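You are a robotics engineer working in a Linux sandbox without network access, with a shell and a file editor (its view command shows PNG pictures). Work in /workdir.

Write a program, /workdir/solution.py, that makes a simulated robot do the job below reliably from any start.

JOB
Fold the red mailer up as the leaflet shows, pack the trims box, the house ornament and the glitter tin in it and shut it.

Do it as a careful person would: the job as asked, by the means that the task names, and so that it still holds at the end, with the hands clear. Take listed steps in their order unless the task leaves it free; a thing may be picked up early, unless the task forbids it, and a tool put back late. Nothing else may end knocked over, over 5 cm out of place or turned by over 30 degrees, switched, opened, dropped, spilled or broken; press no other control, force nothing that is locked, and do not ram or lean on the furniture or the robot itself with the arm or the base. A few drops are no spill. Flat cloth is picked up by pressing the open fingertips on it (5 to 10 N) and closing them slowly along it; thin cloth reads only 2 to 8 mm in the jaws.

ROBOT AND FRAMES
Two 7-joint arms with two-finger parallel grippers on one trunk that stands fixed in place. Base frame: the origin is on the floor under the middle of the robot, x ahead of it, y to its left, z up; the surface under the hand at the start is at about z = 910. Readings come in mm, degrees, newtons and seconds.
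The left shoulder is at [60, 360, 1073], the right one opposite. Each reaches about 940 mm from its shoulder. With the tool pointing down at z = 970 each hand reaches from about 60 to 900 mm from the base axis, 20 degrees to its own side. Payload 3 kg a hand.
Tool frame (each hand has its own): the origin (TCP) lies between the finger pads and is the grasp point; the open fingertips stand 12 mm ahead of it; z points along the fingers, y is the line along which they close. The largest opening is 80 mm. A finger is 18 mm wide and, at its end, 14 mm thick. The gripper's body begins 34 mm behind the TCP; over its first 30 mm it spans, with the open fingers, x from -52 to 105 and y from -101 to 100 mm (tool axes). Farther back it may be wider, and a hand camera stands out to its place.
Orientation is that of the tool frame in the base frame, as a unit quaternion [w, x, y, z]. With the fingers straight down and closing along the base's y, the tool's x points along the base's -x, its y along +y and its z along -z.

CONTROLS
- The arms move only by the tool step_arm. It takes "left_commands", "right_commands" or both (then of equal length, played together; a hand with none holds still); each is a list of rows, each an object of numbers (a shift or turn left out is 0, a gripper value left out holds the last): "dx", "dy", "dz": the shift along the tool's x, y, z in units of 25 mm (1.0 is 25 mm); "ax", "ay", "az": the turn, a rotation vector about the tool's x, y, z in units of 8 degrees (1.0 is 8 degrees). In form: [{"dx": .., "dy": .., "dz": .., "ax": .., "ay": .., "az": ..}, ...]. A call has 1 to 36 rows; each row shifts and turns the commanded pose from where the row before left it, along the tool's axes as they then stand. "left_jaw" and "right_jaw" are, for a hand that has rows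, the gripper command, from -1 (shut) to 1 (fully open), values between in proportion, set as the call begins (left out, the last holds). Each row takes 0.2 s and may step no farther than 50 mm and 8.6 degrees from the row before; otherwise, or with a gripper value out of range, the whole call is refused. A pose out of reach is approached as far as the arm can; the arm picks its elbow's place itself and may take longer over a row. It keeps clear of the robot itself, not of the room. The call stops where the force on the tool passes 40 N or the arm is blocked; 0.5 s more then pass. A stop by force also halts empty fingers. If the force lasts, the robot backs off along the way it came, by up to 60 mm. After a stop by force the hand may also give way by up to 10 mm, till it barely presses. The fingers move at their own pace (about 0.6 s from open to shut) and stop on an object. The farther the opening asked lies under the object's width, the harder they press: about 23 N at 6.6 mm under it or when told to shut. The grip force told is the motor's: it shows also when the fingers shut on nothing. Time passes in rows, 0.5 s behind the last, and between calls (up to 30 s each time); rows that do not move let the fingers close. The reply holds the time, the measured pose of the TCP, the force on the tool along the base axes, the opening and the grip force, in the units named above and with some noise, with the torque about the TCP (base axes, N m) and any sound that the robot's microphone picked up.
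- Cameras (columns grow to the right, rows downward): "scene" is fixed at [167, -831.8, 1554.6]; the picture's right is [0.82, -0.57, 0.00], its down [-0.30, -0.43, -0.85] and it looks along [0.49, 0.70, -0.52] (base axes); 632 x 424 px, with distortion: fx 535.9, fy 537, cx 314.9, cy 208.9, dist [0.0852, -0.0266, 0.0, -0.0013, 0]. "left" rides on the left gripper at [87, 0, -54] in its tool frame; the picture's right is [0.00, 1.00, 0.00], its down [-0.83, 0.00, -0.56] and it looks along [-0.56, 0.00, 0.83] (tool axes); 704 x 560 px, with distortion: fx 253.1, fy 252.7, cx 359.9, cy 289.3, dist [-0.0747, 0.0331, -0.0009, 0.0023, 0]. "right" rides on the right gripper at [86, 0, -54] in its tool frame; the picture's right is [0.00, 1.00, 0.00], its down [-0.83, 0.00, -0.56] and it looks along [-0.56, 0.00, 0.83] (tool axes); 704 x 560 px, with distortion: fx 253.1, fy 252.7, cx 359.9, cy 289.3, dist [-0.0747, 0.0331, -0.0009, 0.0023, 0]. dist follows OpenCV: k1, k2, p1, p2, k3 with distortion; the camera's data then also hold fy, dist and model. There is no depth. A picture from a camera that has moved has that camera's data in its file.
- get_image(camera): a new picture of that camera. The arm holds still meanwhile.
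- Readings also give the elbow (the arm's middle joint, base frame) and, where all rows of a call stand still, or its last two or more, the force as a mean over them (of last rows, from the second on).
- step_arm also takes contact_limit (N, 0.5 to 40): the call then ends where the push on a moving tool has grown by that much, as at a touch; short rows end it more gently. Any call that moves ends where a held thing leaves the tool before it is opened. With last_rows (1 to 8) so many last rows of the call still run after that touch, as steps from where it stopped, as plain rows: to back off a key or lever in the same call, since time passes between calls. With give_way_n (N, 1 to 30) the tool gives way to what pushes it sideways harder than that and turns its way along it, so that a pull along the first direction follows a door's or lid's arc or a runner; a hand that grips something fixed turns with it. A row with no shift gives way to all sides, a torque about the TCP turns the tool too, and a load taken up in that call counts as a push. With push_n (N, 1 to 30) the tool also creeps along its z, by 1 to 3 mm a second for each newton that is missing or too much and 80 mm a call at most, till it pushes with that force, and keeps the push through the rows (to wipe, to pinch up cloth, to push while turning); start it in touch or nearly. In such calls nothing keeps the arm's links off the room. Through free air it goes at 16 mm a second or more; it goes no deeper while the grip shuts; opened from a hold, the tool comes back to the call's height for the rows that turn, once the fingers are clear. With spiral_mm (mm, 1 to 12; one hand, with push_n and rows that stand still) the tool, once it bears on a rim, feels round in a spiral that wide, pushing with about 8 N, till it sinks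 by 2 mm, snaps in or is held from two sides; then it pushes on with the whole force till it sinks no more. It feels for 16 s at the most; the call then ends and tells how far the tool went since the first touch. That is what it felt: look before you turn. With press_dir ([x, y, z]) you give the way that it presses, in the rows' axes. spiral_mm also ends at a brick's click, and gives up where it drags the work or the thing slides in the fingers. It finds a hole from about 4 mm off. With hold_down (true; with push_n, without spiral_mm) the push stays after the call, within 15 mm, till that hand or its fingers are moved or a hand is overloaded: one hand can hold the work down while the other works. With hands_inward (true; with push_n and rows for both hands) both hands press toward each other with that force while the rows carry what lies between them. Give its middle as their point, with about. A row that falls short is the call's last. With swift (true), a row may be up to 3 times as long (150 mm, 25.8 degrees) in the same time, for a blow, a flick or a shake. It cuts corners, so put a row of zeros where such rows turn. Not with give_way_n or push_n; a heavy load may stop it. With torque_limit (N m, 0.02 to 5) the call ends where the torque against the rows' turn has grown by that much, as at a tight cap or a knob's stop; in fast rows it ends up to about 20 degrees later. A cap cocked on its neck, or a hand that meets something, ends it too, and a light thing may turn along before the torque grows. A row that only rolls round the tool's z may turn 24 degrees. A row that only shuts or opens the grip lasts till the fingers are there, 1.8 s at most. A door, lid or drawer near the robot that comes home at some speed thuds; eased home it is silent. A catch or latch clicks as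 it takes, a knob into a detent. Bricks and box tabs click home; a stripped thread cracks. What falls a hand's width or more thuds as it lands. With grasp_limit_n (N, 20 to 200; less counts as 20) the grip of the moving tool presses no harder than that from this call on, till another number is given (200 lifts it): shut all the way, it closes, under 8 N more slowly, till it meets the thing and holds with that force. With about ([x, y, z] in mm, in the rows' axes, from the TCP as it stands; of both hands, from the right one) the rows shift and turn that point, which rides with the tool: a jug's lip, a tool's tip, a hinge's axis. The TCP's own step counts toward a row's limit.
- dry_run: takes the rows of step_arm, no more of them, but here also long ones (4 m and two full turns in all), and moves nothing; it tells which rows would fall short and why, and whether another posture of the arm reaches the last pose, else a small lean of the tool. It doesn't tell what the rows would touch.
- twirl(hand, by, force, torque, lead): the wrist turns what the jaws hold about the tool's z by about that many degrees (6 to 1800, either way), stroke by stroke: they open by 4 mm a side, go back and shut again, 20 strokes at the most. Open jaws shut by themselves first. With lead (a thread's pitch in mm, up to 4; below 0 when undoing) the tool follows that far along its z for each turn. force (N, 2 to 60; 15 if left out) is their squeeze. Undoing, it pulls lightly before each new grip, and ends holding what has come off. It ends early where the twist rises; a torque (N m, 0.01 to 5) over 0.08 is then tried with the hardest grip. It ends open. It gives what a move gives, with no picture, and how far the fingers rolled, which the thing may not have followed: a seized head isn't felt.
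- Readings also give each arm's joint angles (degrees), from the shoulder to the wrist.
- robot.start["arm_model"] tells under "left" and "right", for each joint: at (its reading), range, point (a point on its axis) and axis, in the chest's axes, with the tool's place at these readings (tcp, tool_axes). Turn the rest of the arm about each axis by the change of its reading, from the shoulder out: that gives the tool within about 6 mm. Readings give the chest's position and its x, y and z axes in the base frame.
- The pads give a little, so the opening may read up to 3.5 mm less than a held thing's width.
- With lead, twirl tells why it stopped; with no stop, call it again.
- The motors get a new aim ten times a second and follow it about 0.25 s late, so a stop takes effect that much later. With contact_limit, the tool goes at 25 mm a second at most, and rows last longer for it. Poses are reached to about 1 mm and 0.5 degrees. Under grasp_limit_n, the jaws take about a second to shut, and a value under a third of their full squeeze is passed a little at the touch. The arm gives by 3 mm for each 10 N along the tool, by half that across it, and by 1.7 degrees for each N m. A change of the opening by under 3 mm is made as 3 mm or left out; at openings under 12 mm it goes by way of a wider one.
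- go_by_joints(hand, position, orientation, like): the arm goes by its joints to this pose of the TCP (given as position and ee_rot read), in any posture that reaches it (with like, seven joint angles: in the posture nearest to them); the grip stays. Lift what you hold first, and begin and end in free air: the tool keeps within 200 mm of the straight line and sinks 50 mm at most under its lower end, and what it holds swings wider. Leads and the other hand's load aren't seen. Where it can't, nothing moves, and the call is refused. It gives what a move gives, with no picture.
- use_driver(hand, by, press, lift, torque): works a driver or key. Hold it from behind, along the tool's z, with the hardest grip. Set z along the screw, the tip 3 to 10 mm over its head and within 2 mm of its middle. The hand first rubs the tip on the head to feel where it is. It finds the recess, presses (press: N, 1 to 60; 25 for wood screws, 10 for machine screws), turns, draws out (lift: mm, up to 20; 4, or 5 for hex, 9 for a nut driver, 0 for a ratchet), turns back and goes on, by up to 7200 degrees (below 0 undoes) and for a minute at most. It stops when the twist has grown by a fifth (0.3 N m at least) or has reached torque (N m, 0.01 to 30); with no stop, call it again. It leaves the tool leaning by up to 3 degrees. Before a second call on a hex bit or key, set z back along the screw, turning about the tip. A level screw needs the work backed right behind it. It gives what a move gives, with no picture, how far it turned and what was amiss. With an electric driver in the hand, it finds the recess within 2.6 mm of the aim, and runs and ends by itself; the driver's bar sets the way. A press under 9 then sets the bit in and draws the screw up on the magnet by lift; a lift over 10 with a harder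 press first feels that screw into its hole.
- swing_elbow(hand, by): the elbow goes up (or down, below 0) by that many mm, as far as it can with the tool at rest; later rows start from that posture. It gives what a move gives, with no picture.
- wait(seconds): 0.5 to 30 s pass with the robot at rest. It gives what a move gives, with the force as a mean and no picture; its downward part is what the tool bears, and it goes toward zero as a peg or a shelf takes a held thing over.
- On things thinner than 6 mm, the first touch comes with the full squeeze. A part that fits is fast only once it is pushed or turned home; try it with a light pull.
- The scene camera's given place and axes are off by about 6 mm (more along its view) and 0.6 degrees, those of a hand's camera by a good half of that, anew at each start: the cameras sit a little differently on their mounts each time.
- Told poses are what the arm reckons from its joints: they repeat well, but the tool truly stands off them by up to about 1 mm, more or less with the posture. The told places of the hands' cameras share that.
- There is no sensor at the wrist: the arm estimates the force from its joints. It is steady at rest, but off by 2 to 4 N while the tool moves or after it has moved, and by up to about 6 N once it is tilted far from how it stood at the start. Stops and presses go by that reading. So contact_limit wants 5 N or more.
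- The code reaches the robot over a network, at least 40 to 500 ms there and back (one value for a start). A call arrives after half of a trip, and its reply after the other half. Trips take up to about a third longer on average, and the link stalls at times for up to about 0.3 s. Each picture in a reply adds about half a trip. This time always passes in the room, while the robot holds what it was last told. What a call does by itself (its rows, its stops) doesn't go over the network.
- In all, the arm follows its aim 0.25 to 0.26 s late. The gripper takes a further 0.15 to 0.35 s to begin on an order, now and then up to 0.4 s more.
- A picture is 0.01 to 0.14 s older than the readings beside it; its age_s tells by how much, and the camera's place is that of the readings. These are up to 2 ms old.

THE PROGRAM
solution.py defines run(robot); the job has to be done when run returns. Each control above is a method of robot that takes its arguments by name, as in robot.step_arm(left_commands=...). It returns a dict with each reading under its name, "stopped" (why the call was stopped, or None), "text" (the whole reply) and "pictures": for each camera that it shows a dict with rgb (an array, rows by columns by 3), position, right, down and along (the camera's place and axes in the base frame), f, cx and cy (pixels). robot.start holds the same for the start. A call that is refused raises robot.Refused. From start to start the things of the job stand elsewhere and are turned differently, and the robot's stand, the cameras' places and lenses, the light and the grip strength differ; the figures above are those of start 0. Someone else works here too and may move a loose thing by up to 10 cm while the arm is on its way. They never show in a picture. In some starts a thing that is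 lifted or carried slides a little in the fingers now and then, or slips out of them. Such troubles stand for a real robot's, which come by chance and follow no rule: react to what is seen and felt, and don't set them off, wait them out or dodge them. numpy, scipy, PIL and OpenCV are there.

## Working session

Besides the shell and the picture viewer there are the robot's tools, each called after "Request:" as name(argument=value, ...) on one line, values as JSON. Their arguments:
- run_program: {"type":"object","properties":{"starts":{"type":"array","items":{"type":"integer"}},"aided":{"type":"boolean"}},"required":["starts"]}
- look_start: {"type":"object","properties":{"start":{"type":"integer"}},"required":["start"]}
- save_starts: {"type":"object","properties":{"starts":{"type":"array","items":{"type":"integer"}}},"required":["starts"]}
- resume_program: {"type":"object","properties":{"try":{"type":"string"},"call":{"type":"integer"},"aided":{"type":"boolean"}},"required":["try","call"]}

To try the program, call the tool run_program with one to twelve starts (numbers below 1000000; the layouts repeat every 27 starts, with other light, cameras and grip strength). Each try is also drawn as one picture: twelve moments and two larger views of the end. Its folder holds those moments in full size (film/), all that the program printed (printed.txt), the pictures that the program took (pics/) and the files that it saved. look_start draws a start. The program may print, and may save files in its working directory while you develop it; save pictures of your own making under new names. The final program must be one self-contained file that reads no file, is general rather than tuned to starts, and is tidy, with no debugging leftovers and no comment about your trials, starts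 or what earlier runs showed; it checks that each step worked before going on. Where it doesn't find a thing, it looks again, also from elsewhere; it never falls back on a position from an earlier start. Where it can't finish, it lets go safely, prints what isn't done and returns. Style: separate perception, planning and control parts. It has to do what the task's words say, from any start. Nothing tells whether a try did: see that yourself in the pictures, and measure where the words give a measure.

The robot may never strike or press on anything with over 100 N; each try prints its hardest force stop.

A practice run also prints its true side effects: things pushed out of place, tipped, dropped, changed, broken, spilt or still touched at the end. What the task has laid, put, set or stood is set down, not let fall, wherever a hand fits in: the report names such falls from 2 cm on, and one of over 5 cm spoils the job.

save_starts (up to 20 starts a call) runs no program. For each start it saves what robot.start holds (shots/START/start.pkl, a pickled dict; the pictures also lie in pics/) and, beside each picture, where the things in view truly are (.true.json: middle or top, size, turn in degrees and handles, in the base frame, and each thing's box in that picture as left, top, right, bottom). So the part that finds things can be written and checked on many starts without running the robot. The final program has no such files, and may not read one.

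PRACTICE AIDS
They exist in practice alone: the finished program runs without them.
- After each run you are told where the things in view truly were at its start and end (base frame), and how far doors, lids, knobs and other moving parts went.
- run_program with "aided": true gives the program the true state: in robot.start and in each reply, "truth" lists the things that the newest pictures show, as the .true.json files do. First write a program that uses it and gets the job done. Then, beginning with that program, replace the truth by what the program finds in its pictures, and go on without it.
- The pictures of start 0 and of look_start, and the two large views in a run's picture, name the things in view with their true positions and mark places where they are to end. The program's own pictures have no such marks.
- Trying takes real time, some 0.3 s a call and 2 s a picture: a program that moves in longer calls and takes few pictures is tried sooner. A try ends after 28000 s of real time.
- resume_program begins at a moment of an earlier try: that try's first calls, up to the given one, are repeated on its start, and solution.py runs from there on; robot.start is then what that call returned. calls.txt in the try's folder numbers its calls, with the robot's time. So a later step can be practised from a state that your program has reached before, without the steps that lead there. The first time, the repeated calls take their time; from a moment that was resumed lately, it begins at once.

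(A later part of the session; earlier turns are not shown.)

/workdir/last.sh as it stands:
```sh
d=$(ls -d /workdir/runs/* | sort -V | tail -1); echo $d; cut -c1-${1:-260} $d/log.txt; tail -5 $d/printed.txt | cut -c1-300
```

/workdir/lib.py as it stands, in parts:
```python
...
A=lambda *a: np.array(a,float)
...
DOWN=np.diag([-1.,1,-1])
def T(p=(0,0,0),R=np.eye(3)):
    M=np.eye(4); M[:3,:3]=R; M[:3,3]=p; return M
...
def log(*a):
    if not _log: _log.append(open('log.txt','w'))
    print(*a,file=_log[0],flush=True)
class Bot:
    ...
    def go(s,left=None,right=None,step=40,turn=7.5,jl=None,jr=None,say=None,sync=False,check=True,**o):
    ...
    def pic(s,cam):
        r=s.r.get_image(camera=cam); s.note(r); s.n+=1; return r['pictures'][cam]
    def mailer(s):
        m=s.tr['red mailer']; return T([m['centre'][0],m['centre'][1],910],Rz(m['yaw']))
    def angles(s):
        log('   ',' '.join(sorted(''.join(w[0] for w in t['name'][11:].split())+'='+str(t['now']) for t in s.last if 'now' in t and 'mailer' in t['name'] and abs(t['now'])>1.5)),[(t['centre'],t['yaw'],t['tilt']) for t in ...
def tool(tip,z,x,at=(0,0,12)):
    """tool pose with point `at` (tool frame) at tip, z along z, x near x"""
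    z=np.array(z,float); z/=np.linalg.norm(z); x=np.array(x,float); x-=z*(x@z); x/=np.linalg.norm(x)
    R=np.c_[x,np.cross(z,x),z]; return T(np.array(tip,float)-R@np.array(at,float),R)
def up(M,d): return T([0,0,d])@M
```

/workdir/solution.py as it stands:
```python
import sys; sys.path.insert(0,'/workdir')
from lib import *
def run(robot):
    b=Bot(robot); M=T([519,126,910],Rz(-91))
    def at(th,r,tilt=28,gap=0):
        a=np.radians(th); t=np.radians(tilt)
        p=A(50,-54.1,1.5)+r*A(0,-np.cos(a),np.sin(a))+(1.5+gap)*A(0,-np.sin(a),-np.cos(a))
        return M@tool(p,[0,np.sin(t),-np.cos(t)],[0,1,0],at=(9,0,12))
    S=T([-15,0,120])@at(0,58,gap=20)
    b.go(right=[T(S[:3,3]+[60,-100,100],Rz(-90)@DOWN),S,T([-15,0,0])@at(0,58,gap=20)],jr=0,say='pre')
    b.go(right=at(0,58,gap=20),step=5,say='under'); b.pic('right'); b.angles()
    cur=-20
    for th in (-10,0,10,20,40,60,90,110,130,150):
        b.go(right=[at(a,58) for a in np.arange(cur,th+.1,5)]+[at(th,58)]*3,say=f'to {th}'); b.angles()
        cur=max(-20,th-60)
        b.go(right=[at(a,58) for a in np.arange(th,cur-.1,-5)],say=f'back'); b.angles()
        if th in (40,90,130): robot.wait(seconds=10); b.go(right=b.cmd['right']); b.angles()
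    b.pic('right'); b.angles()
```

Request:
resume_program(try="013_start2", call=23, aided=true)

```text
start 2: the program crashed; ended at 35 s after 1 calls; force stops 0; side effects: mailer left inner is still touched; picture: runs/014_start2/film.png
truly, at the start (base frame, mm): red mailer middle [630.0, 126.0, 911.0], turned -92.0 degrees; trims box middle [798.0, -95.0, 919.0], turned 25.0 degrees; red mailer inside top [634.0, 126.0, 913.0], turned -92.0 degrees; house ornament middle [500.0, -160.0, 919.0], turned -166.0 degrees; glitter tin middle [640.0, -185.0, 919.0], turned -36.0 degrees; red door gable middle [502.0, -350.0, 975.0], turned -135.0 degrees; window wall middle [442.0, -290.0, 949.0], turned -135.0 degrees; window wall middle [472.0, -320.0, 949.0], turned -135.0 degrees; snowy tree middle [565.0, -257.0, 957.0], turned -90.0 degrees; blue window gable middle [531.0, -380.0, 975.0], turned -135.0 degrees; red mailer left front ear middle [546.0, 248.0, 911.0], turned to -0.0 degrees (shut 90.0, open 0.0); red mailer front wall middle [542.0, 129.0, 911.0], turned to 0.0 degrees (shut 90.0, open 0.0); snowy tree middle [618.0, -310.0, 957.0], turned -90.0 degrees; red mailer left outer wall middle [633.0, 259.0, 911.0], turned to -0.0 degrees (shut 90.0, open 0.0); wall holder middle [487.0, -335.0, 919.0], turned -135.0 degrees; red mailer left wall top middle [634.0, 296.0, 911.0], turned to 0.0 degrees (shut 90.0, open 0.0)
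truly, at the end (base frame, mm): red mailer middle [519.0, 126.0, 912.0], turned -91.0 degrees; trims box middle [798.0, -95.0, 919.0], turned 25.0 degrees; red mailer inside top [523.0, 126.0, 913.0], turned -91.0 degrees; house ornament middle [500.0, -160.0, 919.0], turned -166.0 degrees; glitter tin middle [640.0, -185.0, 919.0], turned -36.0 degrees; red mailer left wall top middle [523.0, 295.0, 911.0], turned to -0.6 degrees (shut 90.0, open 0.0); red mailer left inner wall middle [524.0, 332.0, 911.0], turned to 0.7 degrees (shut 90.0, open 0.0); red mailer left outer wall middle [522.0, 258.0, 912.0], turned to -0.1 degrees (shut 90.0, open 0.0); red mailer left front ear middle [435.0, 247.0, 912.0], turned to 0.0 degrees (shut 90.0, open 0.0); red mailer left back ear middle [608.0, 242.0, 912.0], turned to 0.2 degrees (shut 90.0, open 0.0); dishwasher program dial middle [453.0, 415.0, 797.0], turned to 0.0 degrees (shut 0.0, open 240.0); dishwasher tablet middle [620.0, 460.0, 917.0], turned -66.0 degrees; red mailer left lid wing middle [696.0, 233.0, 912.0], turned to 0.1 degrees (shut 90.0, open 0.0); red mailer front wall middle [431.0, 128.0, 912.0], turned to 0.1 degrees (shut 90.0, open 0.0); red mailer back wall middle [607.0, 123.0, 912.0], turned to -0.0 degrees (shut 90.0, open 0.0); dishwasher tablet middle [635.0, 520.0, 917.0], turned -78.0 degrees
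truly, parts that move: red mailer left front ear turns from 90 (shut) to 0 (open) degrees: -0 at the start, -0 to -0 on the way, 0 at the end; red mailer front wall turns from 90 (shut) to 0 (open) degrees: 0 at the start, 0 to 0.1 on the way, 0.1 at the end; red mailer left outer wall turns from 90 (shut) to 0 (open) degrees: -0 at the start, -0.1 to 0.1 on the way, -0.1 at the end; red mailer left wall top turns from 90 (shut) to 0 (open) degrees: 0 at the start, -0.6 to 0 on the way, -0.6 at the end; red mailer back wall turns from 90 (shut) to 0 (open) degrees: -0 at the start, -0 to -0 on the way, -0 at the end; red mailer right back ear turns from 90 (shut) to 0 (open) degrees: 0 at the start, 0 to 0 on the way, 0 at the end; red mailer lid turns from 90 (shut) to 0 (open) degrees: -0 at the start, -0 to -0 on the way, 0 at the end; red mailer left back ear turns from 90 (shut) to 0 (open) degrees: 0 at the start, 0 to 0.2 on the way, 0.2 at the end
Traceback (most recent call last):
  File "solution.py", line 10, in run
    b.go(right=[T(S[:3,3]+[60,-100,100],Rz(-90)@DOWN),S,T([-15,0,0])@at(0,58,gap=20)],jr=0,say='pre')
    ~~~~^^^^^^^^^^^^^^^^^^^^^^^^^^^^^^^^^^^^^^^^^^^^^^^^^^^^^^^^^^^^^^^^^^^^^^^^^^^^^^^^^^^^^^^^^^^^^
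  File "/workdir/lib.py", line 49, in go
    if d['text']!='every row is in reach': raise RuntimeError('reach')
                                           ^^^^^^^^^^^^^^^^^^^^^^^^^^^
RuntimeError: reach
```

```bash
cd /workdir; sh last.sh 160
```

```text
/workdir/runs/014_start2
DRY pre right hand would fall short: row 17, 18, 19, 20, 21, 22, 23, 24, 25 (row 17: joint 2, 7 at its end (1 is at the shoulder); short by 5.0 mm and 3.0 degre
    ~~~~^^^^^^^^^^^^^^^^^^^^^^^^^^^^^^^^^^^^^^^^^^^^^^^^^^^^^^^^^^^^^^^^^^^^^^^^^^^^^^^^^^^^^^^^^^^^^
  File "/workdir/lib.py", line 49, in go
    if d['text']!='every row is in reach': raise RuntimeError('reach')
                                           ^^^^^^^^^^^^^^^^^^^^^^^^^^^
RuntimeError: reach
```

```bash
cd /workdir; sed -i 's/Rz(-90)@DOWN/Rz(90)@DOWN/' solution.py
```

```text
(no output)
```

Request:
resume_program(try="013_start2", call=23, aided=true)

```text
start 2: the program ran to its end; ended at 163 s after 55 calls; force stops 0; side effects: mailer left inner is still touched; picture: runs/015_start2/film.png
truly, at the start (base frame, mm): red mailer middle [630.0, 126.0, 911.0], turned -92.0 degrees; trims box middle [798.0, -95.0, 919.0], turned 25.0 degrees; red mailer inside top [634.0, 126.0, 913.0], turned -92.0 degrees; house ornament middle [500.0, -160.0, 919.0], turned -166.0 degrees; glitter tin middle [640.0, -185.0, 919.0], turned -36.0 degrees; red door gable middle [502.0, -350.0, 975.0], turned -135.0 degrees; window wall middle [442.0, -290.0, 949.0], turned -135.0 degrees; window wall middle [472.0, -320.0, 949.0], turned -135.0 degrees; snowy tree middle [565.0, -257.0, 957.0], turned -90.0 degrees; blue window gable middle [531.0, -380.0, 975.0], turned -135.0 degrees; red mailer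 left front ear middle [546.0, 248.0, 911.0], turned to -0.0 degrees (shut 90.0, open 0.0); red mailer front wall middle [542.0, 129.0, 911.0], turned to 0.0 degrees (shut 90.0, open 0.0); snowy tree middle [618.0, -310.0, 957.0], turned -90.0 degrees; red mailer left outer wall middle [633.0, 259.0, 911.0], turned to -0.0 degrees (shut 90.0, open 0.0); wall holder middle [487.0, -335.0, 919.0], turned -135.0 degrees; red mailer left wall top middle [634.0, 296.0, 911.0], turned to 0.0 degrees (shut 90.0, open 0.0)
truly, at the end (base frame, mm): red mailer middle [527.0, 127.0, 912.0], turned -90.0 degrees; trims box middle [798.0, -95.0, 919.0], turned 25.0 degrees; red mailer inside top [531.0, 127.0, 913.0], turned -90.0 degrees; house ornament middle [500.0, -160.0, 919.0], turned -166.0 degrees; glitter tin middle [640.0, -185.0, 919.0], turned -36.0 degrees; red mailer left wall top middle [525.0, 296.0, 911.0], turned to -0.8 degrees (shut 90.0, open 0.0); red mailer left inner wall middle [525.0, 333.0, 911.0], turned to 1.0 degrees (shut 90.0, open 0.0); red mailer left outer wall middle [526.0, 259.0, 912.0], turned to -0.1 degrees (shut 90.0, open 0.0); red mailer front wall middle [439.0, 126.0, 911.0], turned to -0.3 degrees (shut 90.0, open 0.0); red mailer right front ear middle [441.0, 7.0, 911.0], turned to 0.0 degrees (shut 90.0, open 0.0); red mailer left front ear middle [439.0, 245.0, 911.0], turned to 0.1 degrees (shut 90.0, open 0.0); red mailer left back ear middle [612.0, 246.0, 912.0], turned to 0.2 degrees (shut 90.0, open 0.0); red mailer right outer wall middle [527.0, -6.0, 912.0], turned to 0.4 degrees (shut 90.0, open 0.0); red mailer right wall top middle [528.0, -43.0, 912.0], turned to -0.3 degrees (shut 90.0, open 0.0); red mailer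 back wall middle [615.0, 127.0, 912.0], turned to -0.1 degrees (shut 90.0, open 0.0); red mailer right inner wall middle [528.0, -80.0, 912.0], turned to -0.2 degrees (shut 90.0, open 0.0)
truly, parts that move: red mailer left front ear turns from 90 (shut) to 0 (open) degrees: -0 at the start, -0 to 0.1 on the way, 0.1 at the end; red mailer front wall turns from 90 (shut) to 0 (open) degrees: 0 at the start, -1.1 to 1.9 on the way, -0.3 at the end; red mailer left outer wall turns from 90 (shut) to 0 (open) degrees: -0 at the start, -0.5 to 3.2 on the way, -0.1 at the end; red mailer left wall top turns from 90 (shut) to 0 (open) degrees: 0 at the start, -0.9 to 5.2 on the way, -0.8 at the end; red mailer left inner wall turns from 90 (shut) to 0 (open) degrees: 0.7 at the start, 0.7 to 5.7 on the way, 1 at the end; red mailer left back ear turns from 90 (shut) to 0 (open) degrees: 0.2 at the start, 0.2 to 0.2 on the way, 0.2 at the end; dishwasher program dial turns from 0 (shut) to 240 (open) degrees: 0 at the start, 0 to 0 on the way, 0 at the end; red mailer left lid wing turns from 90 (shut) to 0 (open) degrees: 0.1 at the start, 0.1 to 0.5 on the way, 0.4 at the end
```

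```bash
cd /workdir; sh last.sh 160
```

```text
/workdir/runs/015_start2
#2 t=41.1 pre r p[377.5  78.5 895.6] e[ 0.   0.3 -0.8] 0.2 F[ 0.5  0.3 -0.5] w0.0 
#4 t=43.1 under r p[392.3  77.8 895.9] e[-0.2 -0.4 -0.5] 0.2 F[0.1 0.5 0.1] w0.0 
     [([519.0, 126.0, 912.0], -91.0, 0)]
#7 t=46.4 to -10 r p[393.8  77.9 905.6] e[ 0.2 -0.3 -0.7] 0.2 F[-0.7  0.5 -1. ] w0.0 
     [([520.0, 126.0, 917.0], -91.0, 2)]
#9 t=48.4 back r p[395.2  78.7 896.6] e[-1.3  0.6 -0. ] 0.2 F[-2.8  0.8  0.7] w0.0 
     [([521.0, 126.0, 912.0], -91.0, 0)]
#11 t=51.5 to 0 r p[392.3  78.1 915.4] e[-0.2 -0.1 -1. ] 0.2 F[-0.5  1.9 -1. ] w0.0 
    fw=1.6 [([521.0, 126.0, 919.0], -91.0, 3)]
#13 t=53.9 back r p[395.9  78.7 897. ] e[-0.6  0.6  0.4] 0.2 F[-1.4  3.1  0.6] w0.0 
     [([522.0, 126.0, 912.0], -91.0, 0)]
#15 t=57.2 to 10 r p[392.6  78.6 926.4] e[-0.5  0.4 -0.1] 0.2 F[-1.6  1.9 -0.7] w0.0 
    liw=2.1 lwt=2.4 [([522.0, 127.0, 926.0], -91.0, 6)]
#17 t=60.1 back r p[395.9  78.3 896.3] e[-0.6  0.2 -0.3] 0.1 F[-0.5  2.1  0.3] w0.0 
     [([522.0, 126.0, 912.0], -91.0, 0)]
#19 t=63.9 to 20 r p[394.1  78.5 935.8] e[-1.4  0.4 -0.5] 0.2 F[-5.5  2.  -1.9] w0.0 
    liw=3.6 low=1.8 lwt=3.2 [([523.0, 128.0, 934.0], -90.0, 8)]
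#21 t=67.1 back r p[396.3  77.9 896.5] e[-0.2 -0.2 -0.1] 0.1 F[1.  1.5 0.9] w0.0 
     [([523.0, 126.0, 912.0], -90.0, 0)]
#23 t=71.7 to 40 r p[402.7  78.5 953.3] e[-2.4  0.5 -0.7] 0.3 F[-6.   1.3 -0.1] w0.0 
    fw=1.9 liw=5.7 low=3.2 lwt=5.1 [([529.0, 131.0, 949.0], -89.0, 14)]
#25 t=75.7 back r p[396.1  78.5 896.6] e[-0.4  0.4 -0. ] 0.1 F[-0.8  2.3  0.5] w0.0 
     [([529.0, 126.0, 912.0], -89.0, 0)]
     [([528.0, 126.0, 912.0], -89.0, 0)]
#29 t=93.7 to 60 r p[420.3  78.  967.2] e[ 0.1  0.3 -0.1] 0.1 F[ 0.1  1.5 -0.2] w0.0 
     [([528.0, 126.0, 912.0], -89.0, 0)]
#31 t=97.9 back r p[392.2  78.1 915.7] e[-0.3 -0.1 -0.7] 0.2 F[-0.5  2.4  1.5] w0.0 
     [([528.0, 126.0, 912.0], -89.0, 0)]
#33 t=103.8 to 90 r p[449.5  77.3 975.2] e[ 0.5  0.1 -0.7] 0.2 F[-0.5  1.1  0.7] w0.0 
     [([527.0, 126.0, 912.0], -89.0, 0)]
#35 t=107.9 back r p[399.2  78.1 945.4] e[-0.3  0.  -0.2] 0.1 F[0.6 0.9 1.3] w0.0 
     [([527.0, 127.0, 912.0], -89.0, 0)]
     [([527.0, 127.0, 912.0], -90.0, 0)]
#39 t=125.8 to 110 r p[468.4  77.  972.1] e[-0.5  0.1 -0.8] 0.2 F[0.3 2.5 0.7] w0.0 
     [([527.0, 127.0, 912.0], -90.0, 0)]
#41 t=130.0 back r p[412.1  78.2 960.8] e[ 0.1  0.3 -0.5] 0.2 F[0.  1.2 0.4] w0.0 
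     [([527.0, 127.0, 912.0], -90.0, 0)]
#43 t=135.5 to 130 r p[486.4  76.6 962.9] e[-0.2  0.  -0.4] 0.2 F[0.3 2.  1.1] w0.0 
     [([527.0, 127.0, 912.0], -90.0, 0)]
#45 t=139.7 back r p[429.3  78.  971.2] e[ 0.1  0.4 -0.7] 0.2 F[1.  1.3 0. ] w0.0 
     [([527.0, 127.0, 912.0], -90.0, 0)]
     [([527.0, 127.0, 912.0], -90.0, 0)]
#49 t=157.8 to 150 r p[499.8  76.4 947.7] e[-0.1  0.1 -0.5] 0.2 F[0.1 2.6 0.9] w0.0 
     [([527.0, 127.0, 912.0], -90.0, 0)]
#51 t=161.9 back r p[448.7  77.1 975.1] e[-0.3 -0.1 -0.8] 0.2 F[ 1.   1.2 -0.7] w0.0 
     [([527.0, 127.0, 912.0], -90.0, 0)]
     [([527.0, 127.0, 912.0], -90.0, 0)]
```

```bash
cd /workdir; cat > solution.py <<'E'
import sys; sys.path.insert(0,'/workdir')
from lib import *
def run(robot):
    b=Bot(robot); M=T([519,126,910],Rz(-91))
    t=np.radians(22)
    H=M@tool([-20,48,3],[0,-np.sin(t),-np.cos(t)],[0,1,0],at=(9,0,12))
    b.go(left=[up(b.cmd['left'],50),T([560,220,1000],Rz(-120)@DOWN),up(H,60),up(H,5)])
    b.go(left=[b.cmd['left']]*10,push_n=25,press_dir=list(H[:3,:3].T@[0,0,-1]),hold_down=True,say='press')
    def at(th,r,tilt=28,gap=0):
        a=np.radians(th); t=np.radians(tilt)
        p=A(50,-54.1,1.5)+r*A(0,-np.cos(a),np.sin(a))+(1.5+gap)*A(0,-np.sin(a),-np.cos(a))
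        return M@tool(p,[0,np.sin(t),-np.cos(t)],[0,1,0],at=(9,0,12))
    S=T([-15,0,120])@at(0,58,gap=20)
    b.go(right=[T(S[:3,3]+[60,-200,100],Rz(90)@DOWN),S,T([-15,0,0])@at(0,58,gap=20)],jr=0,say='pre')
    b.go(right=at(0,58,gap=20),step=5,say='under'); b.pic('right'); b.angles()
    cur=-20
    for th in (-10,0,10,20,40,60,90,110,130,150):
        b.go(right=[at(a,54 if a>0 else 58) for a in np.arange(cur,th+.1,5)]+[at(th,54 if th>0 else 58)]*3,say=f'to {th}'); b.angles()
        cur=max(-20,th-60)
        b.go(right=[at(a,54 if a>0 else 58) for a in np.arange(th,cur-.1,-5)],say=f'back'); b.angles()
        if th in (40,90,130): robot.wait(seconds=10); b.go(right=b.cmd['right']); b.angles()
    b.pic('right'); b.angles()
E
```

```text
(no output)
```

Request:
resume_program(try="013_start2", call=23, aided=true)

```text
start 2: the program ran to its end; ended at 171 s after 59 calls; force stops 0; side effects: mailer is still touched; mailer front is still touched; picture: runs/016_start2/film.png
truly, at the start (base frame, mm): red mailer middle [630.0, 126.0, 911.0], turned -92.0 degrees; trims box middle [798.0, -95.0, 919.0], turned 25.0 degrees; red mailer inside top [634.0, 126.0, 913.0], turned -92.0 degrees; house ornament middle [500.0, -160.0, 919.0], turned -166.0 degrees; glitter tin middle [640.0, -185.0, 919.0], turned -36.0 degrees; red door gable middle [502.0, -350.0, 975.0], turned -135.0 degrees; window wall middle [442.0, -290.0, 949.0], turned -135.0 degrees; window wall middle [472.0, -320.0, 949.0], turned -135.0 degrees; snowy tree middle [565.0, -257.0, 957.0], turned -90.0 degrees; blue window gable middle [531.0, -380.0, 975.0], turned -135.0 degrees; red mailer left front ear middle [546.0, 248.0, 911.0], turned to -0.0 degrees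 (shut 90.0, open 0.0); red mailer front wall middle [542.0, 129.0, 911.0], turned to 0.0 degrees (shut 90.0, open 0.0); snowy tree middle [618.0, -310.0, 957.0], turned -90.0 degrees; red mailer left outer wall middle [633.0, 259.0, 911.0], turned to -0.0 degrees (shut 90.0, open 0.0); wall holder middle [487.0, -335.0, 919.0], turned -135.0 degrees; red mailer left wall top middle [634.0, 296.0, 911.0], turned to 0.0 degrees (shut 90.0, open 0.0)
truly, at the end (base frame, mm): red mailer middle [526.0, 125.0, 928.0], turned -90.0 degrees; trims box middle [798.0, -95.0, 919.0], turned 25.0 degrees; red mailer inside top [530.0, 125.0, 928.0], turned -90.0 degrees; house ornament middle [500.0, -160.0, 919.0], turned -166.0 degrees; glitter tin middle [640.0, -185.0, 919.0], turned -36.0 degrees; red mailer front wall middle [460.0, 125.0, 976.0], turned to 46.3 degrees (shut 90.0, open 0.0); red mailer back wall middle [611.0, 126.0, 911.0], turned to 18.3 degrees (shut 90.0, open 0.0); red mailer right front ear middle [460.0, 7.0, 975.0], turned to -0.8 degrees (shut 90.0, open 0.0); red mailer left back ear middle [609.0, 244.0, 912.0], turned to 0.2 degrees (shut 90.0, open 0.0); red mailer left outer wall middle [526.0, 258.0, 930.0], turned to 2.9 degrees (shut 90.0, open 0.0); red mailer right outer wall middle [526.0, -7.0, 930.0], turned to 3.4 degrees (shut 90.0, open 0.0); red mailer lid middle [697.0, 126.0, 912.0], turned to 0.0 degrees (shut 90.0, open 0.0); red mailer right back ear middle [610.0, 7.0, 912.0], turned to 0.1 degrees (shut 90.0, open 0.0); red mailer right wall top middle [527.0, -44.0, 932.0], turned to -0.0 degrees (shut 90.0, open 0.0); red mailer left front ear middle [460.0, 244.0, 975.0], turned to -0.3 degrees (shut 90.0, open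 0.0); red mailer left wall top middle [527.0, 295.0, 932.0], turned to -0.5 degrees (shut 90.0, open 0.0)
truly, parts that move: red mailer left front ear turns from 90 (shut) to 0 (open) degrees: -0 at the start, -0.3 to 1 on the way, -0.3 at the end; red mailer front wall turns from 90 (shut) to 0 (open) degrees: 0 at the start, -5.1 to 57.3 on the way, 46.3 at the end; red mailer left outer wall turns from 90 (shut) to 0 (open) degrees: -0 at the start, -0.1 to 2.9 on the way, 2.9 at the end; red mailer left wall top turns from 90 (shut) to 0 (open) degrees: 0 at the start, -0.6 to 0 on the way, -0.5 at the end; red mailer left inner wall turns from 90 (shut) to 0 (open) degrees: 0.7 at the start, 0.7 to 0.7 on the way, 0.7 at the end; red mailer left back ear turns from 90 (shut) to 0 (open) degrees: 0.2 at the start, 0.2 to 0.2 on the way, 0.2 at the end; dishwasher program dial turns from 0 (shut) to 240 (open) degrees: 0 at the start, 0 to 0 on the way, 0 at the end; red mailer left lid wing turns from 90 (shut) to 0 (open) degrees: 0.1 at the start, 0.1 to 0.1 on the way, 0.1 at the end
```

```bash
cd /workdir; sh last.sh 260
```

```text
/workdir/runs/016_start2
#4 t=42.3 press l p[562.8 144.7 927.5] e[-0.7 -0.5 -5. ] 0.3 F[-8.7  3.3 24.6] w80.0 
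#6 t=49.5 pre r p[376.7  79.5 896.6] e[-0.8  1.3  0.2] 0.2 F[-0.8  2.6  0.8] w0.0 
#8 t=51.5 under r p[392.6  78.8 896.2] e[ 0.1  0.6 -0.2] 0.2 F[-0.9  1.5  0. ] w0.0 
     [([519.0, 126.0, 911.0], -91.0, 0)]
#11 t=54.8 to -10 r p[393.   78.5 905.9] e[-0.6  0.3 -0.4] 0.2 F[-3.3  0.8 -2.4] w0.0 
    fw=3.7 [([520.0, 125.0, 912.0], -91.0, 1)]
#13 t=56.8 back r p[394.   78.9 896.9] e[-2.5  0.8  0.3] 0.2 F[-6.6  0.2 -0.1] w0.0 
     [([520.0, 125.0, 912.0], -91.0, 0)]
#15 t=59.9 to 0 r p[392.2  78.4 915.8] e[-0.3  0.2 -0.6] 0.2 F[-1.5  2.4 -1.5] w0.0 
    bw=2.3 fw=4.9 [([521.0, 125.0, 914.0], -91.0, 2)]
#17 t=62.2 back r p[393.3  79.1 897. ] e[-3.2  1.   0.4] 0.1 F[-7.9  0.2  2.4] w0.0 
    fw=-5.1 [([521.0, 125.0, 912.0], -91.0, 1)]
#19 t=65.6 to 10 r p[394.8  78.9 925.3] e[-2.2  0.8 -0.5] 0.2 F[-5.6  0.9 -1. ] w0.0 
    bw=4.9 fw=6.8 [([521.0, 125.0, 916.0], -91.0, 5)]
#21 t=68.5 back r p[394.   78.9 897.7] e[-2.5  0.8  1.1] 0.2 F[-6.7  0.7  3.5] w0.0 
    fw=-4.3 [([521.0, 125.0, 912.0], -91.0, 0)]
#23 t=72.3 to 20 r p[396.5  79.5 934.5] e[-2.7  1.4 -0.4] 0.1 F[-6.8  1.9 -0.3] w0.0 
    bw=7.1 fw=8.6 [([522.0, 125.0, 918.0], -91.0, 7)]
#25 t=75.5 back r p[394.5  78.5 896.9] e[-2.   0.4  0.3] 0.2 F[-6.4  0.8  2.2] w0.0 
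    fw=-5.0 [([522.0, 125.0, 912.0], -91.0, 1)]
#27 t=80.1 to 40 r p[403.7  78.8 952.7] e[-4.4  0.9  1.3] 0.4 F[-11.2  -0.6   0.6] w0.0 
    bw=10.2 fw=17.9 low=1.7 row=1.6 [([523.0, 125.0, 921.0], -91.0, 10)]
#29 t=84.3 back r p[396.6  78.6 896.6] e[ 0.1  0.5 -0. ] 0.1 F[-0.4  2.4  0.3] w0.0 
    fw=5.9 [([522.0, 125.0, 911.0], -91.0, 0)]
    fw=5.9 [([522.0, 125.0, 911.0], -91.0, 0)]
#33 t=102.2 to 60 r p[421.   78.1 963.6] e[-1.2  0.4 -0.3] 0.2 F[-3.6  1.1  0.1] w0.0 
    fw=53.3 [([523.0, 125.0, 913.0], -91.0, 1)]
#35 t=106.3 back r p[391.9  78.8 915.8] e[-0.6  0.6 -0.6] 0.1 F[0.7 1.  0.7] w0.0 
    fw=26.0 [([523.0, 125.0, 911.0], -91.0, 0)]
#37 t=112.2 to 90 r p[447.1  78.  971.3] e[-1.9  0.8 -0.6] 0.1 F[-4.4  2.2 -1.5] w0.0 
    bw=13.6 fw=57.3 low=2.3 row=1.9 [([524.0, 125.0, 924.0], -91.0, 14)]
#39 t=117.0 back r p[403.4  78.5 943.6] e[0.5 0.5 0. ] 0.1 F[-1.9  2.7  0.9] w0.0 
    fw=33.6 [([523.0, 125.0, 912.0], -91.0, 0)]
    fw=33.6 [([523.0, 125.0, 912.0], -91.0, 0)]
#43 t=134.8 to 110 r p[463.4  78.4 967.5] e[-4.1  1.5 -1.6] 0.5 F[-12.    3.   -3.2] w0.0 
    bw=24.9 fw=47.8 low=2.8 row=2.7 [([529.0, 125.0, 934.0], -91.0, 25)]
#45 t=138.9 back r p[414.9  78.2 958.1] e[ 0.3  0.4 -0.2] 0.1 F[-0.8  1.  -0.3] w0.0 
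    bw=7.8 fw=41.5 low=1.7 [([523.0, 125.0, 915.0], -91.0, 4)]
#47 t=144.3 to 130 r p[475.9  80.1 962.2] e[-8.1  3.5  2. ] 0.8 F[-24.8   0.1   5. ] w0.0 
    bw=29.1 fw=46.1 low=2.9 row=3.4 [([532.0, 124.0, 938.0], -90.0, 29)]
#49 t=148.3 back r p[431.  78. 968.] e[ 0.4  0.5 -0.1] 0.2 F[0.1 0.7 0.1] w0.0 
    bw=12.5 fw=43.9 low=2.8 row=2.7 [([525.0, 125.0, 922.0], -90.0, 11)]
    bw=12.5 fw=44.1 low=2.8 row=2.6 [([525.0, 125.0, 922.0], -90.0, 11)]
#53 t=166.3 to 150 r p[486.8  81.3 948.7] e[-9.7  4.9  2.5] 2.0 F[-25.5   0.7   5.1] w0.0 
    bw=29.6 fw=51.0 low=2.7 row=3.7 [([536.0, 126.0, 938.0], -89.0, 30)]
#55 t=170.2 back r p[449.7  77.4 971.9] e[0.7 0.2 0. ] 0.3 F[-1.2  1.5 -1.7] w0.0 
    bw=18.2 fw=46.3 low=2.8 row=3.4 [([526.0, 125.0, 928.0], -90.0, 18)]
    bw=18.3 fw=46.3 low=2.9 row=3.4 [([526.0, 125.0, 928.0], -90.0, 18)]
```

```bash
cd /workdir; cat > solution.py <<'E'
import sys; sys.path.insert(0,'/workdir')
from lib import *
def run(robot):
    b=Bot(robot); M=T([523,125,910],Rz(-91))
    t=np.radians(22)
    H=M@tool([-20,5,3],[0,-np.sin(t),-np.cos(t)],[0,1,0],at=(9,0,12))
    b.go(left=[up(b.cmd['left'],15),up(H,15),up(H,5)])
    b.go(left=[b.cmd['left']]*10,push_n=25,press_dir=list(H[:3,:3].T@[0,0,-1]),hold_down=True,say='press'); b.angles()
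    def at(th,ov=8,tilt=28,gap=0):
        a=np.radians(th); t=np.radians(tilt); face=th+tilt>=90
        p=A(50,-54.1,1.5)+(66-ov*face)*A(0,-np.cos(a),np.sin(a))+(1.5+gap)*A(0,-np.sin(a),-np.cos(a))
        return M@tool(p,[0,np.sin(t),-np.cos(t)],[0,1,0],at=(9,0,12-ov*(not face)))
    fw=lambda:b.tr['red mailer front wall']['now']
    b.go(right=[T([-10,0,0])@b.cmd['right'],T([-15,0,0])@at(20),at(20)]); cur=20
    for th,hold in ((45,0),(60,0),(60,0),(60,10),(75,0),(90,0),(90,0),(90,10)):
        b.go(right=[at(a) for a in np.arange(cur,th+.1,5)]+[at(th)]*3,say=f'to {th}'); b.angles()
        if hold: robot.wait(seconds=hold); b.go(right=b.cmd['right'],say='held'); b.angles()
        cur=max(15,th-45)
        b.go(right=[at(a,gap=2) for a in np.arange(th-5,cur-.1,-5)]); b.angles()
    b.go(right=[up(b.cmd['right'],60)],left=[up(b.cmd['left'],60),T([560,300,1100],Rz(-90)@DOWN)]); b.angles()
    robot.wait(seconds=20); b.go(right=b.cmd['right']); b.angles()
    def grip(th,r=56):
        a=np.radians(th); e=A(0,-np.cos(a),np.sin(a))
        return M@tool(A(40,-54.1,1.5)+r*e,-e,[1,0,0],at=(0,0,0))
    for th,hold in ((100,0),(110,0),(120,0),(130,0),(130,10)):
        M=b.mailer(); c=fw()
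        b.go(right=[grip(c,110),grip(c)],jr=30)
        b.go(right=[b.cmd['right']]*3,jr=0)
        b.go(right=[grip(a) for a in np.linspace(c,th,10)]+[grip(th)]*2,say=f'grip {th}'); b.angles(); log(b.s['right_wrist_torque'])
        if hold: robot.wait(seconds=hold); b.go(right=b.cmd['right'],say='held'); b.angles()
        b.go(right=[grip(th-25)],jr=40,turn=4); b.angles()
    b.pic('scene')
E
```

```text
(no output)
```

Request:
resume_program(try="016_start2", call=35, aided=true)

```text
start 2: the program crashed; ended at 219 s after 78 calls; force stops 0; side effects: mailer front is still touched; picture: runs/017_start2/film.png
truly, at the start (base frame, mm): red mailer middle [630.0, 126.0, 911.0], turned -92.0 degrees; trims box middle [798.0, -95.0, 919.0], turned 25.0 degrees; red mailer inside top [634.0, 126.0, 913.0], turned -92.0 degrees; house ornament middle [500.0, -160.0, 919.0], turned -166.0 degrees; glitter tin middle [640.0, -185.0, 919.0], turned -36.0 degrees; red door gable middle [502.0, -350.0, 975.0], turned -135.0 degrees; window wall middle [442.0, -290.0, 949.0], turned -135.0 degrees; window wall middle [472.0, -320.0, 949.0], turned -135.0 degrees; snowy tree middle [565.0, -257.0, 957.0], turned -90.0 degrees; blue window gable middle [531.0, -380.0, 975.0], turned -135.0 degrees; red mailer left front ear middle [546.0, 248.0, 911.0], turned to -0.0 degrees (shut 90.0, open 0.0); red mailer front wall middle [542.0, 129.0, 911.0], turned to 0.0 degrees (shut 90.0, open 0.0); snowy tree middle [618.0, -310.0, 957.0], turned -90.0 degrees; red mailer left outer wall middle [633.0, 259.0, 911.0], turned to -0.0 degrees (shut 90.0, open 0.0); wall holder middle [487.0, -335.0, 919.0], turned -135.0 degrees; red mailer left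 wall top middle [634.0, 296.0, 911.0], turned to 0.0 degrees (shut 90.0, open 0.0)
truly, at the end (base frame, mm): red mailer middle [598.0, 132.0, 912.0], turned -85.0 degrees; trims box middle [798.0, -95.0, 919.0], turned 25.0 degrees; red mailer inside top [602.0, 132.0, 913.0], turned -85.0 degrees; house ornament middle [500.0, -160.0, 919.0], turned -166.0 degrees; glitter tin middle [640.0, -185.0, 919.0], turned -36.0 degrees; red mailer front wall middle [529.0, 126.0, 942.0], turned to 63.8 degrees (shut 90.0, open 0.0); red mailer right front ear middle [540.0, 7.0, 941.0], turned to 0.0 degrees (shut 90.0, open 0.0); red mailer right outer wall middle [609.0, 0.0, 912.0], turned to -0.0 degrees (shut 90.0, open 0.0); red mailer left front ear middle [520.0, 244.0, 941.0], turned to 0.0 degrees (shut 90.0, open 0.0); red mailer right wall top middle [612.0, -38.0, 912.0], turned to -0.0 degrees (shut 90.0, open 0.0); red mailer left wall top middle [583.0, 301.0, 912.0], turned to -0.5 degrees (shut 90.0, open 0.0); red mailer left inner wall middle [580.0, 338.0, 912.0], turned to 0.5 degrees (shut 90.0, open 0.0); red mailer left outer wall middle [586.0, 264.0, 912.0], turned to 0.2 degrees (shut 90.0, open 0.0); red mailer back wall middle [686.0, 139.0, 912.0], turned to 0.0 degrees (shut 90.0, open 0.0); red mailer right back ear middle [694.0, 21.0, 912.0], turned to 0.1 degrees (shut 90.0, open 0.0); red mailer right inner wall middle [616.0, -74.0, 912.0], turned to 0.0 degrees (shut 90.0, open 0.0)
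truly, parts that move: red mailer left front ear turns from 90 (shut) to 0 (open) degrees: -0 at the start, -0 to -0 on the way, 0 at the end; red mailer front wall turns from 90 (shut) to 0 (open) degrees: 0 at the start, 0 to 119 on the way, 63.8 at the end; red mailer left outer wall turns from 90 (shut) to 0 (open) degrees: -0 at the start, -0.1 to 0.6 on the way, 0.2 at the end; red mailer left wall top turns from 90 (shut) to 0 (open) degrees: 0 at the start, -0.6 to 0 on the way, -0.5 at the end; red mailer left inner wall turns from 90 (shut) to 0 (open) degrees: 0.7 at the start, 0.5 to 0.7 on the way, 0.5 at the end; red mailer left back ear turns from 90 (shut) to 0 (open) degrees: 0.2 at the start, 0.2 to 0.2 on the way, 0.2 at the end; dishwasher program dial turns from 0 (shut) to 240 (open) degrees: 0 at the start, 0 to 0 on the way, 0 at the end; red mailer left lid wing turns from 90 (shut) to 0 (open) degrees: 0.1 at the start, 0.1 to 0.1 on the way, 0.1 at the end
Traceback (most recent call last):
  File "solution.py", line 29, in run
    b.go(right=[grip(a) for a in np.linspace(c,th,10)]+[grip(th)]*2,say=f'grip {th}'); b.angles(); log(b.s['right_wrist_torque'])
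    ~~~~^^^^^^^^^^^^^^^^^^^^^^^^^^^^^^^^^^^^^^^^^^^^^^^^^^^^^^^^^^^^^^^^^^^^^^^^^^^^^
  File "/workdir/lib.py", line 49, in go
    if d['text']!='every row is in reach': raise RuntimeError('reach')
                                           ^^^^^^^^^^^^^^^^^^^^^^^^^^^
RuntimeError: reach
```

```bash
cd /workdir; sh last.sh 260
```

```text
/workdir/runs/017_start2
#4 t=60.7 press l p[523.4 145.  927.4] e[-1.1  0.  -5.1] 0.3 F[-8.7  1.3 25. ] w80.0 
     [([523.0, 126.0, 911.0], -91.0, 0)]
#8 t=65.8 to 45 r p[411.1  77.3 956.9] e[0.6 0.3 0.5] 0.3 F[0.  2.1 0.1] w0.0 
     [([523.0, 126.0, 911.0], -91.0, 0)]
     [([523.0, 126.0, 911.0], -91.0, 0)]
#12 t=72.8 to 60 r p[424.6  77.  967.8] e[0.7 0.3 0.6] 0.3 F[-1.   2.2 -0.4] w0.0 
     [([523.0, 126.0, 911.0], -91.0, 0)]
     [([523.0, 126.0, 911.0], -91.0, 0)]
#16 t=80.2 to 60 r p[424.7  76.9 967.6] e[0.8 0.2 0.4] 0.3 F[ 0.   2.2 -0.7] w0.0 
     [([523.0, 126.0, 911.0], -91.0, 0)]
     [([523.0, 126.0, 911.0], -91.0, 0)]
#20 t=87.5 to 60 r p[424.9  76.6 967.6] e[ 1.  -0.1  0.4] 0.3 F[0.  2.4 0. ] w0.0 
     [([524.0, 126.0, 911.0], -91.0, 0)]
#22 t=100.0 held r p[424.9  76.6 967.6] e[ 1.  -0.1  0.4] 0.3 F[ 0.   2.5 -0.2] w0.0 
     [([524.0, 126.0, 911.0], -91.0, 0)]
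     [([524.0, 126.0, 911.0], -91.0, 0)]
#26 t=107.9 to 75 r p[438.7  76.7 973.9] e[0.7 0.2 0.4] 0.3 F[0.9 0.5 0.3] w0.0 
     [([524.0, 126.0, 911.0], -91.0, 0)]
     [([524.0, 126.0, 911.0], -91.0, 0)]
#30 t=115.7 to 90 r p[453.5  76.3 975.7] e[ 0.5  0.1 -0.2] 0.3 F[0.  2.2 0.5] w0.0 
     [([524.0, 126.0, 911.0], -91.0, 0)]
     [([524.0, 125.0, 911.0], -91.0, 0)]
#34 t=123.0 to 90 r p[453.9  76.3 976.3] e[0.9 0.1 0.4] 0.3 F[0.3 1.5 0.1] w0.0 
     [([524.0, 125.0, 911.0], -91.0, 0)]
     [([524.0, 125.0, 911.0], -91.0, 0)]
#38 t=130.3 to 90 r p[453.3  76.7 975.7] e[ 0.3  0.5 -0.2] 0.3 F[0.3 1.2 0.4] w0.0 
     [([524.0, 125.0, 911.0], -91.0, 0)]
#40 t=142.8 held r p[453.3  76.7 975.7] e[ 0.3  0.5 -0.2] 0.3 F[0.2 1.  0.4] w0.0 
     [([524.0, 125.0, 911.0], -91.0, 0)]
     [([524.0, 125.0, 911.0], -91.0, 0)]
     [([524.0, 126.0, 912.0], -91.0, 0)]
     [([524.0, 126.0, 912.0], -91.0, 0)]
#52 t=185.8 grip 100 r p[480.1  87.1 967.9] e[1.2 0.3 1.3] 0.8 F[0.6 0.8 1.6] w2.8 
    fw=98.1 [([526.0, 127.0, 912.0], -90.0, 1)]
[-0.08, -0.07, 0.02]
    fw=50.9 [([545.0, 127.0, 912.0], -89.0, 0)]
#60 t=197.8 grip 110 r p[512.4  86.6 964.6] e[1.6 0.2 0.5] 0.4 F[ 0.3 -0.2  2.2] w2.8 
    fw=108.8 [([547.0, 127.0, 912.0], -89.0, 0)]
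[-0.1, -0.14, -0.02]
    fw=57.8 [([570.0, 129.0, 912.0], -87.0, 0)]
#68 t=209.7 grip 120 r p[547.   88.8 960.6] e[1.  1.1 0.6] 0.3 F[0.9 1.4 2.5] w2.8 
    fw=119.0 [([571.0, 129.0, 912.0], -87.0, 0)]
[-0.14, -0.14, 0.05]
    fw=64.2 [([597.0, 131.0, 912.0], -85.0, 0)]
DRY grip 130 right hand would fall short: row 10 (row 10: the arm is stretched; short by 5.0 mm and 5.0 degrees; no clear posture reaches the last pose from here; it does with the tool turned by [3.0, -30.0, 0.0] degrees about the base axes)
    ~~~~^^^^^^^^^^^^^^^^^^^^^^^^^^^^^^^^^^^^^^^^^^^^^^^^^^^^^^^^^^^^^^^^^^^^^^^^^^^^^
  File "/workdir/lib.py", line 49, in go
    if d['text']!='every row is in reach': raise RuntimeError('reach')
                                           ^^^^^^^^^^^^^^^^^^^^^^^^^^^
RuntimeError: reach
```

```bash
cd /workdir; cat > solution.py <<'E'
import sys; sys.path.insert(0,'/workdir')
from lib import *
def run(robot):
    b=Bot(robot); M=T([598,132,910],Rz(-85))
    b.go(right=[b.cmd['right']]*4,jr=40)
    b.go(right=[up(b.cmd['right'],60)])
    H=M@tool([-190,0,3],[np.sin(.4),0,-np.cos(.4)],[-1,0,0],at=(9,0,12))
    b.go(left=[up(H,60),up(H,5)])
    b.go(left=[b.cmd['left']]*10,push_n=25,press_dir=list(H[:3,:3].T@[0,0,-1]),hold_down=True,say='press')
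    b.pic('left'); b.angles()
    def at(th,ov=10,tilt=28,gap=0):
        a=np.radians(th); t=np.radians(tilt); face=th+tilt>=90
        p=A(25,-54.1,1.5)+(66-ov*face)*A(0,-np.cos(a),np.sin(a))+(1.5+gap)*A(0,-np.sin(a),-np.cos(a))
        return M@tool(p,[0,np.sin(t),-np.cos(t)],[0,1,0],at=(9,0,12-ov*(not face)))
    b.go(right=[up(at(50),60),at(50)],jr=0); cur=50
    for th,hold in ((120,0),(120,15),(140,0),(155,0),(165,0),(165,15),(172,0)):
        b.go(right=[at(a) for a in np.arange(cur,th+.1,5)]+[at(th)]*3,say=f'to {th}'); b.angles()
        if hold: robot.wait(seconds=hold); b.go(right=b.cmd['right'],say='held'); b.angles()
        cur=50
        b.go(right=[at(a,gap=2) for a in np.arange(th-5,cur-.1,-5)]); b.angles()
    robot.wait(seconds=30); b.go(right=b.cmd['right']); b.angles()
    robot.wait(seconds=30); b.go(right=b.cmd['right']); b.angles()
    b.pic('left')
E
```

```text
(no output)
```

Request:
resume_program(try="017_start2", call=112, aided=true)

```text
start 2: the program ran to its end; ended at 416 s after 52 calls; force stops 0; side effects: mailer left inner is still touched; picture: runs/018_start2/film.png
truly, at the start (base frame, mm): red mailer middle [630.0, 126.0, 911.0], turned -92.0 degrees; trims box middle [798.0, -95.0, 919.0], turned 25.0 degrees; red mailer inside top [634.0, 126.0, 913.0], turned -92.0 degrees; house ornament middle [500.0, -160.0, 919.0], turned -166.0 degrees; glitter tin middle [640.0, -185.0, 919.0], turned -36.0 degrees; red door gable middle [502.0, -350.0, 975.0], turned -135.0 degrees; window wall middle [442.0, -290.0, 949.0], turned -135.0 degrees; window wall middle [472.0, -320.0, 949.0], turned -135.0 degrees; snowy tree middle [565.0, -257.0, 957.0], turned -90.0 degrees; blue window gable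 middle [531.0, -380.0, 975.0], turned -135.0 degrees; red mailer left front ear middle [546.0, 248.0, 911.0], turned to -0.0 degrees (shut 90.0, open 0.0); red mailer front wall middle [542.0, 129.0, 911.0], turned to 0.0 degrees (shut 90.0, open 0.0); snowy tree middle [618.0, -310.0, 957.0], turned -90.0 degrees; red mailer left outer wall middle [633.0, 259.0, 911.0], turned to -0.0 degrees (shut 90.0, open 0.0); wall holder middle [487.0, -335.0, 919.0], turned -135.0 degrees; red mailer left wall top middle [634.0, 296.0, 911.0], turned to 0.0 degrees (shut 90.0, open 0.0)
truly, at the end (base frame, mm): red mailer middle [604.0, 133.0, 912.0], turned -84.0 degrees; trims box middle [798.0, -95.0, 919.0], turned 25.0 degrees; red mailer inside top [608.0, 134.0, 913.0], turned -84.0 degrees; house ornament middle [500.0, -160.0, 919.0], turned -166.0 degrees; glitter tin middle [640.0, -185.0, 919.0], turned -36.0 degrees; red mailer left wall top middle [585.0, 302.0, 911.0], turned to -0.8 degrees (shut 90.0, open 0.0); red mailer left inner wall middle [582.0, 339.0, 911.0], turned to 0.9 degrees (shut 90.0, open 0.0); red mailer left outer wall middle [589.0, 265.0, 911.0], turned to -0.0 degrees (shut 90.0, open 0.0); red mailer front wall middle [553.0, 128.0, 945.0], turned to 95.6 degrees (shut 90.0, open 0.0); red mailer left front ear middle [526.0, 239.0, 945.0], turned to -38.7 degrees (shut 90.0, open 0.0); red mailer right front ear middle [551.0, 13.0, 945.0], turned to -38.7 degrees (shut 90.0, open 0.0); red mailer left back ear middle [677.0, 261.0, 912.0], turned to 0.2 degrees (shut 90.0, open 0.0); red mailer right outer wall middle [618.0, 2.0, 912.0], turned to 0.4 degrees (shut 90.0, open 0.0); red mailer left lid wing middle [765.0, 263.0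, 912.0], turned to 0.2 degrees (shut 90.0, open 0.0); red mailer right wall top middle [622.0, -36.0, 912.0], turned to -0.1 degrees (shut 90.0, open 0.0); red mailer back wall middle [691.0, 143.0, 912.0], turned to -0.0 degrees (shut 90.0, open 0.0)
truly, parts that move: red mailer left front ear turns from 90 (shut) to 0 (open) degrees: -0 at the start, -68.7 to -0 on the way, -38.7 at the end; red mailer front wall turns from 90 (shut) to 0 (open) degrees: 0 at the start, 0 to 160 on the way, 95.6 at the end; red mailer left outer wall turns from 90 (shut) to 0 (open) degrees: -0 at the start, -0 to 0.6 on the way, -0 at the end; red mailer left wall top turns from 90 (shut) to 0 (open) degrees: 0 at the start, -0.8 to 0 on the way, -0.8 at the end; red mailer back wall turns from 90 (shut) to 0 (open) degrees: 1 at the start, 0 to 1 on the way, -0 at the end; red mailer right front ear turns from 90 (shut) to 0 (open) degrees: 0 at the start, -68.8 to 0 on the way, -38.7 at the end; red mailer left back ear turns from 90 (shut) to 0 (open) degrees: 0.2 at the start, 0.2 to 0.3 on the way, 0.2 at the end; red mailer lid turns from 90 (shut) to 0 (open) degrees: -0 at the start, -0 to -0 on the way, -0 at the end
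```

```bash
cd /workdir; sh last.sh 260; tail -3 runs/017_start2/calls.txt
```

```text
/workdir/runs/018_start2
#8 t=228.6 press l p[582.2 317.5 927.5] e[ 0.4 -0.2 -5.1] 0.2 F[-6.3 -4.1 23.6] w79.4 
    fw=63.7 [([598.0, 132.0, 912.0], -85.0, 0)]
#13 t=239.4 to 120 r p[558.8 103.3 967.1] e[-0.6 -0.2 -0. ] 0.2 F[-1.4 -0.4  1.4] w0.0 
    fw=119.2 [([598.0, 132.0, 911.0], -85.0, 0)]
    fw=67.4 [([598.0, 132.0, 912.0], -85.0, 0)]
#17 t=248.7 to 120 r p[559.3 103.8 967.1] e[-0.1  0.3 -0. ] 0.3 F[-2.1  1.3  1. ] w0.0 
    fw=119.2 [([598.0, 132.0, 911.0], -85.0, 0)]
#19 t=266.2 held r p[559.3 103.8 967.3] e[-0.1  0.3  0.2] 0.3 F[-1.4  1.4  1.8] w0.0 
    fw=118.7 [([599.0, 132.0, 911.0], -85.0, 0)]
    fw=69.8 [([599.0, 132.0, 912.0], -85.0, 0)]
#23 t=276.4 to 140 r p[574.3 104.6 956. ] e[-0.2 -0.3  1. ] 0.3 F[-3.4 -0.7  5. ] w0.0 
    fw=138.3 lfe=-4.0 rfe=-4.0 [([599.0, 132.0, 911.0], -85.0, 0)]
    fw=77.3 [([599.0, 132.0, 912.0], -85.0, 0)]
#27 t=287.8 to 155 r p[580.9 106.5 950.4] e[-1.8  0.9  7.5] 0.6 F[-8.2 -3.2 16.1] w0.0 
    fw=145.0 lfe=-15.2 rfe=-15.2 [([601.0, 133.0, 911.0], -84.0, 0)]
    fw=83.0 lfe=-6.7 rfe=-6.7 [([601.0, 133.0, 912.0], -84.0, 0)]
#31 t=300.2 to 165 r p[584.3 107.  946.5] e[-2.   1.1 12.7] 1.0 F[-9.6 -4.8 26.4] w0.0 
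    fw=148.8 lfe=-25.2 rfe=-25.2 [([604.0, 133.0, 911.0], -84.0, 0)]
    fw=86.8 lfe=-13.1 rfe=-13.1 [([603.0, 133.0, 912.0], -84.0, 0)]
#35 t=313.7 to 165 r p[583.4 106.6 944.8] e[-2.9  0.7 11. ] 0.8 F[-11.8  -7.2  24. ] w0.0 
    fw=150.0 lfe=-28.9 rfe=-28.9 [([604.0, 133.0, 911.0], -84.0, 0)]
#37 t=331.2 held r p[586.4 107.  939.2] e[0.1 1.1 5.4] 0.3 F[-2.  -0.4 14.1] w0.0 
    fw=159.5 lfe=-68.2 rfe=-68.2 [([604.0, 133.0, 911.0], -84.0, 0)]
    fw=95.5 lfe=-38.4 rfe=-38.4 [([604.0, 133.0, 912.0], -84.0, 0)]
#41 t=344.2 to 172 r p[585.  106.6 939.4] e[-2.8  0.6 12.3] 0.4 F[-11.9  -7.4  26.1] w0.0 
    fw=158.5 lfe=-60.7 rfe=-60.7 [([604.0, 133.0, 911.0], -84.0, 0)]
    fw=95.6 lfe=-38.8 rfe=-38.8 [([604.0, 133.0, 912.0], -84.0, 0)]
    fw=95.6 lfe=-38.8 rfe=-38.8 [([604.0, 133.0, 912.0], -84.0, 0)]
    fw=95.6 lfe=-38.7 rfe=-38.7 [([604.0, 133.0, 912.0], -84.0, 0)]
111 216.0 s dry_run
112 217.9 s step_arm
113 218.3 s dry_run
```

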